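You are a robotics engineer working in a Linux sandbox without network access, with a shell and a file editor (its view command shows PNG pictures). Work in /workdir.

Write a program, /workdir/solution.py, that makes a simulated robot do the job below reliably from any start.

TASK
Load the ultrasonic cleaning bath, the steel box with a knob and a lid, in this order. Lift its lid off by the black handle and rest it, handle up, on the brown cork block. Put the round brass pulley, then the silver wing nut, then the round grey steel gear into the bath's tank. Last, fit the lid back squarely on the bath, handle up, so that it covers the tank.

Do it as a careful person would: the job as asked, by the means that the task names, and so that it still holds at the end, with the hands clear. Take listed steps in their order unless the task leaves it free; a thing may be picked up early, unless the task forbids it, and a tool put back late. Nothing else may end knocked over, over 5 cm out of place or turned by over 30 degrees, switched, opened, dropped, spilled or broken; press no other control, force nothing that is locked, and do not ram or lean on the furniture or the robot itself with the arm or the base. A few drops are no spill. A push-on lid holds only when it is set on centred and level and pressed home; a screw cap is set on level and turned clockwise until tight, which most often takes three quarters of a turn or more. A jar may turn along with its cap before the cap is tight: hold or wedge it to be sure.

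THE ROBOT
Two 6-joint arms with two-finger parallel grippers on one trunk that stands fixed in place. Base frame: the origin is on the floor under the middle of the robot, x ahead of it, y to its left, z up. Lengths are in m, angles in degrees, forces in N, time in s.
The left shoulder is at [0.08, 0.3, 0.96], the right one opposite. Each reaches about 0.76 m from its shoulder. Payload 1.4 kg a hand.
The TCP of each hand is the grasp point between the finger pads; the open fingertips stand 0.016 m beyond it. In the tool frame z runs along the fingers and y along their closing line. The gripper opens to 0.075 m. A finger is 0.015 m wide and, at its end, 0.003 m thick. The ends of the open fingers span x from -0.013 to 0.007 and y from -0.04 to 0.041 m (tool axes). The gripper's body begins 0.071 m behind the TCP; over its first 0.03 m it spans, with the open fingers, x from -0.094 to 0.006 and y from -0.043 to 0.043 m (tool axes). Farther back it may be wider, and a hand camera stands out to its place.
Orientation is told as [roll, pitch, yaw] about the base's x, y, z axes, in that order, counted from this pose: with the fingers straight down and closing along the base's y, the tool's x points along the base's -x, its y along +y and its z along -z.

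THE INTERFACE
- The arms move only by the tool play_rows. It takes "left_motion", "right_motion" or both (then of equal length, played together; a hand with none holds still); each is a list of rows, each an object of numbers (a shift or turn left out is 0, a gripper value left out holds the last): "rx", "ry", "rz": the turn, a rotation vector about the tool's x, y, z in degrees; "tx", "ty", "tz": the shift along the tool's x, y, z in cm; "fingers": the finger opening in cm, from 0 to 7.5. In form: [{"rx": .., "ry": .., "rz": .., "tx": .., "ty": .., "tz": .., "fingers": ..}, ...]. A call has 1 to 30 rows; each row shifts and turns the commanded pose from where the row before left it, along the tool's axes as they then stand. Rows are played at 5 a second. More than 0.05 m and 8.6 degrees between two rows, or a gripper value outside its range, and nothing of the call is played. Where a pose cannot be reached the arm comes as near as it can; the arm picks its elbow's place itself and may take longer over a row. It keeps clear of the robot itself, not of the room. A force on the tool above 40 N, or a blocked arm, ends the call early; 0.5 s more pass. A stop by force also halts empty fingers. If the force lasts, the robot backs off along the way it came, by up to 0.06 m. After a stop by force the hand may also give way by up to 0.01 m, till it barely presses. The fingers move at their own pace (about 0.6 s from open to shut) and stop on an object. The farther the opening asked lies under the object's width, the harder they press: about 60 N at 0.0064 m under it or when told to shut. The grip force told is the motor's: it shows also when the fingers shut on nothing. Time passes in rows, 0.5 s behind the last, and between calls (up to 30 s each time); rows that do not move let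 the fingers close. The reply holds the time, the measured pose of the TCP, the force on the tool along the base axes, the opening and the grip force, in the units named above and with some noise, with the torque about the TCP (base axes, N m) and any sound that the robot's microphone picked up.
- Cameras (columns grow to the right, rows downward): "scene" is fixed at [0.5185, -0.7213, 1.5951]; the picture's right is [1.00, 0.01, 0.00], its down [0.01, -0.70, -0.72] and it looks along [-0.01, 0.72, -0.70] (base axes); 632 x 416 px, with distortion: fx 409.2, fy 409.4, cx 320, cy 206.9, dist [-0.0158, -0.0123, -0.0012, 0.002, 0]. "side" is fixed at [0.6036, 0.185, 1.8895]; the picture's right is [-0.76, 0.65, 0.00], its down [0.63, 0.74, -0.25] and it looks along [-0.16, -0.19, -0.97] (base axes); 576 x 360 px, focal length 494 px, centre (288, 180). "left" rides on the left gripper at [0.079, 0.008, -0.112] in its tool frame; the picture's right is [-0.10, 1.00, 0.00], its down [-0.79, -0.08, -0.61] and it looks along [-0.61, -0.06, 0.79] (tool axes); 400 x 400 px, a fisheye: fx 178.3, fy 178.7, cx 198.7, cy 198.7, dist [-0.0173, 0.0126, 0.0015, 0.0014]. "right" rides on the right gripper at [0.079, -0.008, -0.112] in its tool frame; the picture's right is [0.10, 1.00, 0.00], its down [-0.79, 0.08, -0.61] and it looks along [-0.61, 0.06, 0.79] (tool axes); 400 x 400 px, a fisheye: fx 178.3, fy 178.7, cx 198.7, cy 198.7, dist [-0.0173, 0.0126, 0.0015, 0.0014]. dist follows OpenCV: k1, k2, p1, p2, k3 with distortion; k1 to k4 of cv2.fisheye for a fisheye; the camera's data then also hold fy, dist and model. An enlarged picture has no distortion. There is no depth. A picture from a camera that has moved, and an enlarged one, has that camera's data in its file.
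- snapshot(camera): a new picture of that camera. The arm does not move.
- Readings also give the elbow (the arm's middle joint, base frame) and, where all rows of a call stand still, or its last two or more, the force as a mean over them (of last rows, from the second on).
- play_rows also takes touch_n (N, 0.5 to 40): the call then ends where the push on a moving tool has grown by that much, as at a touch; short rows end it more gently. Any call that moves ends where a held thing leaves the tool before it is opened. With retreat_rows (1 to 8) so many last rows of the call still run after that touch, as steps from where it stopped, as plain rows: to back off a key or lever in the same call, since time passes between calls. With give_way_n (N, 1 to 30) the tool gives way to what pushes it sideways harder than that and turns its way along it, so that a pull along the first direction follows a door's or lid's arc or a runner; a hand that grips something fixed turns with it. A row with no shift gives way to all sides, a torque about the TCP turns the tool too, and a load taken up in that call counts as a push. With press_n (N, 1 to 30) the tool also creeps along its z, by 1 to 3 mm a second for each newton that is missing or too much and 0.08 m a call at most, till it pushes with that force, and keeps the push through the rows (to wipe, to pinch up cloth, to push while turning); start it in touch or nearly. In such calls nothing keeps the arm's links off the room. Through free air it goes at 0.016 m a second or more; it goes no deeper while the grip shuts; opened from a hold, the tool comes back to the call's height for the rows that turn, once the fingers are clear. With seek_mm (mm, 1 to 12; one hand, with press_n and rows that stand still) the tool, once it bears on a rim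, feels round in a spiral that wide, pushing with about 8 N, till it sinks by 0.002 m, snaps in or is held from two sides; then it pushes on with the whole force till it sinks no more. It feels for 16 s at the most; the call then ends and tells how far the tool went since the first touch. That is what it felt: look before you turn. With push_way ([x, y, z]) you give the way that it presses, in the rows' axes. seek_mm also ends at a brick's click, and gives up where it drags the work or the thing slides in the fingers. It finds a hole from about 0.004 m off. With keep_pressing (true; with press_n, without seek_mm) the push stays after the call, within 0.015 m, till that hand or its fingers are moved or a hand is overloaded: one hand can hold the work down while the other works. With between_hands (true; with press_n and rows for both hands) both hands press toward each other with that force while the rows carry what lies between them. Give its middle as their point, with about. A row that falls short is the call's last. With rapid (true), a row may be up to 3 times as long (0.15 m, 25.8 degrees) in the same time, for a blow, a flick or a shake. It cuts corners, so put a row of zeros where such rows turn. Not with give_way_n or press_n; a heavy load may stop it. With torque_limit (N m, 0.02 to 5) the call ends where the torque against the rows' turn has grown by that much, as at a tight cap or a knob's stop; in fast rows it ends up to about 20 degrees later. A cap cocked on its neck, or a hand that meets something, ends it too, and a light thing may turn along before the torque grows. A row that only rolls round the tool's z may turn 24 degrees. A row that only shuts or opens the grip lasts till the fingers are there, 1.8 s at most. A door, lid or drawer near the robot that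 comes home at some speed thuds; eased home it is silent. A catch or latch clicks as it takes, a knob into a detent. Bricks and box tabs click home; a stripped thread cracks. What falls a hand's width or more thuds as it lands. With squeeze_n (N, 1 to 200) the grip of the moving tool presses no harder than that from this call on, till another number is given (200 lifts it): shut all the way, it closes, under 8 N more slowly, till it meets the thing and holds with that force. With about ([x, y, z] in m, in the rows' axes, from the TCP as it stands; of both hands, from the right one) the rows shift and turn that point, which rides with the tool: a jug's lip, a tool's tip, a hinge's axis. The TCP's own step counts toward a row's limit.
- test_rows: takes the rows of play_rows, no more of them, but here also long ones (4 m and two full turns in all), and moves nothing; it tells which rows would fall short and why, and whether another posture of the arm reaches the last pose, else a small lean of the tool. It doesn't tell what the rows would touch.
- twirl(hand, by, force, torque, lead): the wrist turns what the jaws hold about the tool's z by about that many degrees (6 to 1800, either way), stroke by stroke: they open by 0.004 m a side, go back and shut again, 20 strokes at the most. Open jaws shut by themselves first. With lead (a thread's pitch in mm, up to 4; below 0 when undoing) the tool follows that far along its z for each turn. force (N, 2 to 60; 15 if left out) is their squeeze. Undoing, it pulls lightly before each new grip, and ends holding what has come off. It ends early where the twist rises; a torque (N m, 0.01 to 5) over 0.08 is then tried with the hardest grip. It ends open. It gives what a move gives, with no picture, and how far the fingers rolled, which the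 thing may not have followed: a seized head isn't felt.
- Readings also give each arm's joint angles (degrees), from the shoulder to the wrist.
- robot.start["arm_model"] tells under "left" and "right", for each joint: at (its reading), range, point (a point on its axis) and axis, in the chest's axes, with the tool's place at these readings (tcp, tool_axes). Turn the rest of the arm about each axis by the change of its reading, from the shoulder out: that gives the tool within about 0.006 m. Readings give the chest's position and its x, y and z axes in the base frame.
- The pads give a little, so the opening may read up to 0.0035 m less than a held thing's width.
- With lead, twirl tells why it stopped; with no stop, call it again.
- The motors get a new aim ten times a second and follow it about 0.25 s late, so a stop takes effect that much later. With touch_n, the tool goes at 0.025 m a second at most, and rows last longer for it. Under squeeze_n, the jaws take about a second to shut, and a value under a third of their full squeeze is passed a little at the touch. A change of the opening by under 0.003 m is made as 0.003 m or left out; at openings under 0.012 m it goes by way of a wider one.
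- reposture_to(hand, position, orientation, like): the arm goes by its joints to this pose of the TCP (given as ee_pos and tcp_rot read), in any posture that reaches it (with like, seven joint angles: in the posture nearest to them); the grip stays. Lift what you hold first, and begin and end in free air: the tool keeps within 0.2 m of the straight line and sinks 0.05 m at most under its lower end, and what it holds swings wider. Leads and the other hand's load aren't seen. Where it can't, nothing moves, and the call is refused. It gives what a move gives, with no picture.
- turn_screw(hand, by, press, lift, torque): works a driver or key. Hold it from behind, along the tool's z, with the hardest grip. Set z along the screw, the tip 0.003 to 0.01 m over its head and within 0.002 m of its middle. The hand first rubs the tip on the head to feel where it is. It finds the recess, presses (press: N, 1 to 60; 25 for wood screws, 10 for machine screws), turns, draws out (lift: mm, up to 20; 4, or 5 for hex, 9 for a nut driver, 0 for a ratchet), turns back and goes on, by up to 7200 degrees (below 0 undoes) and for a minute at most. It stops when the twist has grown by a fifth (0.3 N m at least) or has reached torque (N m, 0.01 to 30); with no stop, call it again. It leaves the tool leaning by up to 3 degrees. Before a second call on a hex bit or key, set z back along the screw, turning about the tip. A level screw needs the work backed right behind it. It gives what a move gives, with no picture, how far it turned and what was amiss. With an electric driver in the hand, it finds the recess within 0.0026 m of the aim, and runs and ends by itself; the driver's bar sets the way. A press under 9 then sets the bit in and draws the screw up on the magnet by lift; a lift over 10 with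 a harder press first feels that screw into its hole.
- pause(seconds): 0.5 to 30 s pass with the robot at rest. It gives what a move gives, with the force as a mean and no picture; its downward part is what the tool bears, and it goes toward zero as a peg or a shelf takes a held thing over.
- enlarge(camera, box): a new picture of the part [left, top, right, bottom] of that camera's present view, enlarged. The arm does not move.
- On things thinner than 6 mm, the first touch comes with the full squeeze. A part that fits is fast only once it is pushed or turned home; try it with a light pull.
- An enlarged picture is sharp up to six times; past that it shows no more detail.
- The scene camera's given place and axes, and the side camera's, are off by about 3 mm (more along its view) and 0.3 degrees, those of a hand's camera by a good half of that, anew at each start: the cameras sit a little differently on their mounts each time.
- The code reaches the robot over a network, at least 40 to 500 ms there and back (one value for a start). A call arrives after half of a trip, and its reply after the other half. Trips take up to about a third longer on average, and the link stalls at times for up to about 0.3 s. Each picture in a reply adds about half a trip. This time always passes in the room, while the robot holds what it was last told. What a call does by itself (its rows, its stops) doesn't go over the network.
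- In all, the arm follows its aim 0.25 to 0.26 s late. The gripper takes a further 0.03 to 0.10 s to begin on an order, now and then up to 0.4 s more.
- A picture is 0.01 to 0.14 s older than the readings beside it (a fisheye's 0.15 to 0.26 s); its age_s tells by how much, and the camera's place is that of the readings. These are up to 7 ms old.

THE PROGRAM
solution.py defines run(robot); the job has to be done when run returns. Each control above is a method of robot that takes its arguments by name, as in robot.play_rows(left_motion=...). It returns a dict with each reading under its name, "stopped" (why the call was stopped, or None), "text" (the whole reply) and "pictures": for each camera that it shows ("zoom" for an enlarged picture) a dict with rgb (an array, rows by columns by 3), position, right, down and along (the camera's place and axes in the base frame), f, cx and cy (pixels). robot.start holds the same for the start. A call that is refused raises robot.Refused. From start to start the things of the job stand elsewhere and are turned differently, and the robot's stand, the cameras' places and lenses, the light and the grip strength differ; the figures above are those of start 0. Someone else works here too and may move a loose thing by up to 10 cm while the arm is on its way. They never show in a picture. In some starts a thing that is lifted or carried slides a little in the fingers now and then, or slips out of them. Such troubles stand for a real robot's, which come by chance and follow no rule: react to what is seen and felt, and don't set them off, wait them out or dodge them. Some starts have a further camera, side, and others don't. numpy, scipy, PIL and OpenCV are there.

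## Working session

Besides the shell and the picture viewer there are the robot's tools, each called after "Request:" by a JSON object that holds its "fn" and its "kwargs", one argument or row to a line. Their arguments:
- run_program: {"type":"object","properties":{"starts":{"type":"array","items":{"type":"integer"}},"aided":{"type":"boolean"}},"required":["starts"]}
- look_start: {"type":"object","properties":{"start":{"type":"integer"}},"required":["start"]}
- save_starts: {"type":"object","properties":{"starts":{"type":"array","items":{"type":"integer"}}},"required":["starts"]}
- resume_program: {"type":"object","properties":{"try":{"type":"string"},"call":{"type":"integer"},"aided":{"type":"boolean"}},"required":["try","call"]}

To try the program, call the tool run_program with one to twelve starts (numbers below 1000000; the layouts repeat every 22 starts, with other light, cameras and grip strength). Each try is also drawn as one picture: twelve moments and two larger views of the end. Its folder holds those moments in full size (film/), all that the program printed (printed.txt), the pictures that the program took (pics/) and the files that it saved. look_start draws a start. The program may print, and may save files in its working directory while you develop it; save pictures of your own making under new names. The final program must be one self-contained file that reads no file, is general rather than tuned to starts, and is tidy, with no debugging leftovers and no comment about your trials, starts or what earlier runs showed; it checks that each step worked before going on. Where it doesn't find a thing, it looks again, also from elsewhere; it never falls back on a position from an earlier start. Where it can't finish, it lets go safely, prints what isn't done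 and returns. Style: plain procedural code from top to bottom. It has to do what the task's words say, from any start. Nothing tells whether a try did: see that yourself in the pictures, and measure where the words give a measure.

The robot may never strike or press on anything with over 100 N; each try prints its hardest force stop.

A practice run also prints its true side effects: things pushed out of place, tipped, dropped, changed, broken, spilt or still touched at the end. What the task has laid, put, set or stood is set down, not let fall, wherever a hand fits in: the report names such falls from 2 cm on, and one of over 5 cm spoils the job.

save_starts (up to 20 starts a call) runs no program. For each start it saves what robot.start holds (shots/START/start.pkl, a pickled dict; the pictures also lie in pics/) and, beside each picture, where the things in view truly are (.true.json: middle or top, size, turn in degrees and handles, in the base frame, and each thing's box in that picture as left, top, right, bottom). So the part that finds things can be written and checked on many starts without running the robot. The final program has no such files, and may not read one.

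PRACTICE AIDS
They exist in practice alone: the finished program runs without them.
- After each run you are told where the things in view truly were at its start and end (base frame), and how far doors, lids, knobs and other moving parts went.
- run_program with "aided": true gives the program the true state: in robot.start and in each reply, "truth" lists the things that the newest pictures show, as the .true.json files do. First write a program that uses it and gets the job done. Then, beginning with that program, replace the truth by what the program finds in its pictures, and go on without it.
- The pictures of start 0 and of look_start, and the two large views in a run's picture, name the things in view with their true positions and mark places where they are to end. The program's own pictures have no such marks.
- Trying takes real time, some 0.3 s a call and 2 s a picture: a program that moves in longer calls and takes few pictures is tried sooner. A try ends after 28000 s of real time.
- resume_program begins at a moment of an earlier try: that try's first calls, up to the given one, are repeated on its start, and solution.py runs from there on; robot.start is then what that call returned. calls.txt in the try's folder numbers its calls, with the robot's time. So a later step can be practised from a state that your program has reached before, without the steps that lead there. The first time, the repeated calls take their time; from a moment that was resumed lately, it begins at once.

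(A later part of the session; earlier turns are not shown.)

```bash
cd /workdir && sed -n 1015,1379p solution.py
```

```text
def cross_rays(pose, cameras, points):
    """The pose, shifted to where a ray from afar and a surer one from nearby meet, at about its own height."""
    weights, total = [np.outer(Z, Z) / 0.003 ** 2], Z * pose[2] / 0.003 ** 2
    for camera, point, spread in zip(cameras, points, (0.002, 0.0007)):
        ray = (point - camera) / np.linalg.norm(point - camera)
        weights.append((np.eye(3) - np.outer(ray, ray)) / spread ** 2)
        total = total + weights[-1] @ point
    return np.r_[np.linalg.solve(sum(weights), total), pose[3:]]


# ---------------------------------------------------------------- handling the lid

def line_to(arm, p, R, count=4):
    """Joint waypoints for a straight run of the hand to a pose."""
    start, start_R = hand_pose(arm)
    share = np.linspace(0, 1, count + 1)[1:, None]
    twist = Rotation.from_matrix(R @ start_R.T).as_rotvec()
    return inverse(arm, start + share * (p - start), Rotation.from_rotvec(share * twist).as_matrix() @ start_R)


def go_straight(arm, p, R, tolerance=0.002):
    waypoints = line_to(arm, p, R)
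    return follow(arm, waypoints, 0.015) and settle(arm, waypoints[-1], tolerance)


def hand_on(lid, grip):
    """The tool's pose when it holds a lid of this pose with this grip."""
    p, R = poses(lid)
    return p + R @ grip[0], R @ grip[1]


def holds_handle(arm):
    return holds(arm, 0.004, 0.014)


def grasp_lid(arm, grip):
    """Close the hand on the handle, unless a last look shows the lid elsewhere. Returns the grip as it came out, or None."""
    lid = world['lid']
    p, R = hand_on(lid, grip)
    set_fingers(arm, LID_OPENING)
    near = inverse(arm, p + stand_off(R)[1], R)
    if not (travel(arm, near) and settle(arm, near, 0.003)):
        return None
    picture = snapshot(arm['name'])
    seen = fit_outline([picture], LID, lid, [0.015, 0.015, 0, 0.06, 0, 0], coarse=0.006)[0]
    handle, handle_score = fit_outline([picture], HANDLE, seen, [0.008, 0.008, 0, 0, 0, 0], coarse=0.004)
    score_here = fit_outline([picture], LID, lid, [0.015, 0.015, 0.008, 0.06, 0, 0], coarse=0.006)[1]
    score_anywhere = fit_outline([picture], LID, lid, [0.11, 0.11, 0.008, 0.6, 0, 0], first=20000)[1]
    if handle_score < 0.12 or score_anywhere > score_here + 0.04:
        return None
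    across = R[:, 1] * ((handle - lid)[:3] @ R[:, 1])
    lid, p = lid + np.r_[across, 0, 0, 0], p + across
    if go_straight(arm, p + stand_off(R)[0], R) and go_straight(arm, p, R, 0.0015):
        set_fingers(arm, 0)
        if holds_handle(arm):
            (hand_p, hand_R), (lid_p, lid_R) = hand_pose(arm), poses(lid)
            hand_p = hand_p - R[:, 1] * ((hand_p - p) @ R[:, 1])
            return lid_R.T @ (hand_p - lid_p), lid_R.T @ hand_R
    release_lid(arm)
    return None


def release_lid(arm):
    set_fingers(arm, LID_OPENING)
    p, R = hand_pose(arm)
    for shift in stand_off(R):
        go_straight(arm, p + shift, R, 0.005)


def carry_lid(arm, grip, target):
    """Carry the gripped lid over and rest it at the target. False if it leaves the hand, is held up or meets nothing there."""
    way = carry_poses(world['lid'], target[None])[0]
    for stage in (way[1:7], way[7:13], np.linspace(way[12], target + [0, 0, 0.012, 0, 0, 0], 6)[1:]):
        q = inverse(arm, *hand_on(stage, grip))
        arrived = (follow(arm, q, 0.025) or holds_handle(arm)) and settle(arm, q[-1], 0.003)
        p, R = hand_pose(arm)
        R = R @ grip[1].T
        world['lid'] = np.r_[p - R @ grip[0], stage[-1, 3] + Rotation.from_matrix(R @ poses(stage[-1])[1].T).as_rotvec()[2], 0, 0]
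        if not (arrived and holds_handle(arm)):
            return False
    follow(arm, [inverse(arm, *hand_on(target, grip))], 0.005)
    world['lid'] = target
    return touch_down(arm, 0.02)


def move_lid(arm, support, spare):
    """Take the lid from where it lies and rest it on the support. Failing that, put it back or down, and return False."""
    source = world['lid']
    plan = plan_lid(arm, source, support, spare)
    grip = plan and grasp_lid(arm, plan[0])
    if not grip:
        return False
    placed = carry_lid(arm, grip, plan[1])
    if not placed and holds_handle(arm):
        if not carry_lid(arm, grip, source) and holds_handle(arm):
            touch_down(arm, 0.25)
    if not holds_handle(arm):
        world['lid'][2] = BATH_TOP if np.linalg.norm((world['lid'] - world['bath'])[:2]) < 0.1 else BLOCK_TOP
    release_lid(arm)
    return placed


def lid_onto_block(arm):
    """True once the lid is seen to lie level at the block's height and the bath is seen open."""
    closed = world['lid']
    for _ in range(6):
        block = find_block(arm)
        if block is not None:
            move_lid(arm, block + [0, 0, LID_THICKNESS, 0, 0, 0], (0.04, 0.015))
        elif world['lid'][2] < BLOCK_TOP + 0.08:
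            move_lid(arm, closed, (0, 0))
        else:
            return False
        lid = find_lid(arm)
        if lid is None:
            return False
        if abs(lid[2] - BLOCK_TOP) < 0.01 and not lid[4:].any():
            is_open = find_open_bath(closed - [0, 0, LID_THICKNESS, 0, 0, 0])
            world['lid offset'] = np.clip(0.75 * (closed - world['bath'])[:2], -0.01, 0.01)
            return is_open
    return False


def slide_lid(arm, seat):
    """Slide the lid, which lies on the bath, the last millimetres to its seat."""
    lid = world['lid']
    plan = plan_lid(arm, lid, seat, (0, 0))
    if plan and grasp_lid(arm, plan[0]):
        (p, R), twist = hand_pose(arm), turn(Z, seat[3] - lid[3])
        go_straight(arm, seat[:3] + twist @ (p - lid[:3]), twist @ R, 0.0012)
        world['lid'] = seat
        release_lid(arm)


def lid_onto_bath(arm):
    """True once the lid is seen to sit squarely on the bath, as it sat before."""
    find_open_bath(world['bath'])
    seat, off = world['bath'] + np.r_[world['lid offset'], LID_THICKNESS, 0, 0, 0], np.inf
    placed = False
    for attempt in range(8):
        if off < 0.02:
            slide_lid(arm, seat)
        elif find_lid(arm) is not None:
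            placed = move_lid(arm, seat, (0, 0))
        else:
            return False
        park(arm)
        lid, score = refit(LID, seat, 0.03)
        off = np.linalg.norm((lid - seat)[:4] * [1, 1, 0, 0.12]) if placed and score > 0.25 else np.inf
        if off < 0.02:
            world['lid'] = lid
        if off < 0.004 + 0.0005 * attempt:
            return True
    return False


# ---------------------------------------------------------------- handling the parts

def pick(arm, name, above):
    """Lift a part that a camera has just seen from above. Returns where it is in the tool's axes, or None."""
    part = world['parts'][name]
    pose, plan = part['pose'], plan_pick(arm, name, part)
    if plan is None:
        return None
    p, R = plan
    world['tried'].append(R)
    set_fingers(arm, pick_opening(part))
    near = inverse(arm, p + 0.045 * Z, R)
    if not (travel(arm, near, 0.025) and settle(arm, near, 0.003)):
        return None
    picture = enlarge(arm['name'], around(pose, 0.03, 0.015))
    found = [] if picture is None else patches(picture, pose[:3], 0.05)
    found = [patch for patch in found
             if patch['area'] > 0.4 * part['area'] and off_ray(pose[:3], picture['position'], patch['pose'][:3]) < 0.014]
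    if not found:
        return None
    seen = cross_rays(pose, (above, picture['position']), (pose[:3], max(found, key=lambda patch: patch['area'])['pose'][:3]))
    p = p + (seen - pose)[:3] * [1, 1, 0]
    go_straight(arm, p + 0.028 * Z, R)
    go_straight(arm, p + 0.007 * Z, R, 0.0015)
    touch_down(arm, 0.02)
    low_p, low_R = hand_pose(arm)
    held = low_R.T @ (np.r_[seen[:2], low_p[2] - p[2] + pose[2]] - low_p) * [1, 0, 1]
    set_fingers(arm, 0)
    world['handled'].add(name)
    if not holds(arm, most=part['size'][1] + 0.005):
        set_fingers(arm, pick_opening(part))
    go_straight(arm, p + 0.05 * Z, R, 0.006)
    return held if holds(arm) else None


def carry_part(arm, held, goal):
    return travel(arm, goal, 0.025, np.r_[held, 0.02][None], 0.035) and settle(arm, goal, 0.003) and holds(arm)


def set_down(arm, name, held, part):
    """Rest the held part on the bench, as part tells, and let go of it. False if it isn't brought there."""
    plan = plan_pick(arm, name, part)
    if not (plan and carry_part(arm, held, inverse(arm, plan[0] + 0.045 * Z, plan[1]))):
        return False
    p, R = plan
    go_straight(arm, p + 0.012 * Z, R)
    touch_down(arm, 0.025)
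    set_fingers(arm, pick_opening(part))
    go_straight(arm, p + 0.05 * Z, R, 0.006)
    return True


def bath_is_in_place(arm):
    """Whether the reference camera and the hand's camera together show the rim where it should be."""
    bath = world['bath']
    pictures = [enlarge(world['reference'], around(bath, 0.27)), snapshot(arm['name'])]
    seen, score = fit_outline(pictures, RIM, bath, [0.11, 0.11, 0, 0.4, 0, 0], first=20000)
    return score < 0.15 or np.linalg.norm((seen - bath)[:4] * [1, 1, 0, 0.1]) < 0.012


def lower_into_tank(arm, held):
    """Carry a part to the tank's floor and let go there. False if that didn't come about."""
    ways = (plan_tank(arm, held, opening(arm))[0] for _ in range(3))
    way = next((way for way in ways if way is not None), None)
    if way is None or not (carry_part(arm, held, way[0]) and bath_is_in_place(arm)):
        return False
    depth, on_track = 0, True
    while on_track and depth < 15:
        depth += 3
        on_track = follow(arm, way[depth - 2:depth + 1], 0.012) and miss(arm, way[depth]) < 0.014
        if on_track:
            settle(arm, way[depth], 0.004, tries=3)
        on_track = on_track and holds(arm) and miss(arm, way[depth]) < 0.01
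    if on_track:
        p, R = hand_pose(arm)
        follow(arm, [inverse(arm, p - np.clip((p + R @ held)[2] - TANK_FLOOR - 0.014, 0, 0.008) * Z, R)], 0.005)
        set_fingers(arm, opening(arm) + 0.008)
    for depth in range(depth - 3, -1, -3):
        follow(arm, way[depth:depth + 3][::-1], 0.015)
        settle(arm, way[depth], 0.004, tries=2)
    return on_track


def rate_tank_reach(arm):
    """Note how well an arm gets into the tank. At a near tie the right arm, on the parts' side, comes first."""
    way, rating = plan_tank(arm, 0.009 * Z, 0.033)
    arm['reaches tank'], arm['tank rating'] = way is not None, rating - 0.002 * arm['side']


def take_turn(arm):
    """Put the other arm out of the way, and see that this one knows its errors."""
    if not all(park(other) for other in world['arms'].values() if other is not arm):
        return False
    if not arm['calibrated'] and calibrate(arm, RIM, world['bath']):
        rate_tank_reach(arm)
    return arm['calibrated']


def arms_for(name):
    """The arms, best first: those that can take the part where it was last seen, then by how well they get into the tank."""
    known = world['parts'].get(name)
    return sorted(world['arms'].values(),
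                  key=lambda arm: (known is not None and plan_pick(arm, name, known) is None, -arm['tank rating']))


def fetch(name):
    """Find the part and lift it with the first arm that can. Returns that arm and where it holds the part, or None."""
    for _ in range(6):
        for arm in arms_for(name):
            above = find_part(arm, name) if take_turn(arm) else None
            if above is not None:
                break
        else:
            return None
        held = pick(arm, name, above)
        if held is not None:
            world['tried'].clear()
            return arm, held
    return None


def load(name):
    """Get a part into the tank, by way of the bench if the arm that can fetch it doesn't reach the tank."""
    watcher = max(arms_for(name), key=lambda arm: arm['reaches tank'])
    view = plan_view(watcher, tank_floor()[10::99, 10::193].reshape(-1, 3), 0.32) if take_turn(watcher) else None
    before, let_go = look_into_tank(watcher, view), False
    for _ in range(6):
        fetched = fetch(name)
        if fetched is None:
            break
        (arm, held), part = fetched, world['parts'].pop(name)
        if arm['reaches tank']:
            let_go = lower_into_tank(arm, held)
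        else:
            part = find_shared_spot(arm, name, part) or part
        on_bench = holds(arm) and any(set_down(arm, name, held, part) for _ in range(2))
        if holds(arm):
            return False
        last_place = np.r_[hand_pose(arm)[0][:2], part['pose'][2:]]
        spot = None if on_bench or not take_turn(watcher) else newcomer(before, look_into_tank(watcher, view))
        if spot is not None:
            world['loaded'].append(spot)
            return True
        world['parts'][name] = dict(part, pose=last_place)
        if on_bench and arm['reaches tank']:
            find_open_bath(world['bath'])
    return let_go


# ---------------------------------------------------------------- the job

def do_job(todo):
    """Take the steps in their order, and strike each off the list once it is seen to be done."""
    left, arms = world['arms']['left'], world['arms'].values()
    lid = find_closed_bath()
    if lid is None:
        return
    world['bath'] = world['lid'] = lid
    if not all(map(park, arms)):
        return
    world['bath'] = world['lid'] = refit(LID, lid, 0.04)[0]
    if not (calibrate(left, LID, world['lid']) and lid_onto_block(left)):
        return
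    todo.pop(0)

    for arm in arms:
        rate_tank_reach(arm)
    middle = bench_spots()[0]
    pictures = fixed_pictures(around(middle, 0.3))
    note_parts([patch for picture in pictures for patch in patches(hide_bath(picture), middle, 0.3)], 2.2)
    for name in PARTS:
        if not load(name):
            return
        world['waiting'].remove(name)
        world['parts'].pop(name, None)
        todo.pop(0)

    if take_turn(left) and lid_onto_bath(left):
        todo.pop(0)


def withdraw(arm):
    """Rest whatever the hand still holds on what lies below it, let go, and take the arm out of the way."""
    if holds(arm) and touch_down(arm, 0.3):
        set_fingers(arm, opening(arm) + 0.015)
        p, R = hand_pose(arm)
        go_straight(arm, p + 0.05 * Z, R, 0.006)
    if 'bath' in world:
        park(arm)


def run(robot):
    world.clear()
    world.update(robot=robot, reading=robot.start, arms={}, parts={}, waiting=list(PARTS), handled=set(), tried=[], loaded=[])
    for name, side in (('left', 1), ('right', -1)):
        arm = dict(name=name, side=side, base=SHOULDERS[name], error=ERROR_MEAN, heading=np.zeros(6), calibrated=False)
        world['arms'][name], arm['aim'] = arm, read_joints(arm)
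        prepare(robot.start['pictures'][name], arm)
    world['fixed'] = [camera for camera in robot.start['pictures'] if camera not in world['arms']]
    todo = ['lid on the cork block', *(name + ' in the tank' for name in PARTS), 'lid back on the bath']
    try:
        do_job(todo)
    except robot.Refused as refusal:
        print('Refused:', refusal)
    for arm in world['arms'].values():
        withdraw(arm)
    print('Not done: ' + ', '.join(todo) if todo else 'Done.')
```

```bash
cd /workdir && for s in $(seq 0 59); do if ls shots/$s/pics 2>/dev/null | grep -q side; then echo -n "$s:S "; else echo -n "$s:- "; fi; done; echo; for d in runs/02[4-9]_*; do if ls $d/pics | grep -q side; then echo -n "$(basename $d):S "; else echo -n "$(basename $d):- "; fi; done; echo; ls runs/029_start248/pics | head -20; ls runs/029_start248
```

```text
0:S 1:S 2:S 3:S 4:S 5:S 6:S 7:S 8:S 9:S 10:S 11:S 12:S 13:S 14:S 15:S 16:S 17:S 18:S 19:S 20:S 21:S 22:S 23:S 24:S 25:S 26:S 27:S 28:S 29:S 30:S 31:S 32:S 33:S 34:S 35:S 36:S 37:S 38:S 39:S 40:S 41:S 42:S 43:S 44:S 45:S 46:S 47:S 48:S 49:S 50:S 51:S 52:S 53:S 54:S 55:S 56:S 57:S 58:S 59:S 
024_start222:S 024_start223:S 024_start224:S 024_start225:S 024_start226:S 024_start227:S 024_start228:S 024_start229:S 024_start230:S 024_start231:S 024_start233:S 024_start234:S 025_start227:S 026_start227:- 027_start0:S 028_start227:S 028_start29:S 028_start73:S 028_start95:S 029_start248:S 029_start249:S 029_start250:S 029_start252:S 029_start253:S 029_start254:S 029_start257:S 029_start258:S 029_start259:S 029_start260:S 029_start261:S 
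000_left.json
000_left.png
000_right.json
000_right.png
000_scene.json
000_scene.png
000_side.json
000_side.png
001_scene.json
001_scene.png
002_side.json
002_side.png
006_zoom.json
006_zoom.png
010_left.json
010_left.png
013_left.json
013_left.png
015_left.json
015_left.png
calls.txt
film
film.png
pics
printed.txt
solution.pyls: cannot access 'runs/026_start227/pics': No such file or directory
```

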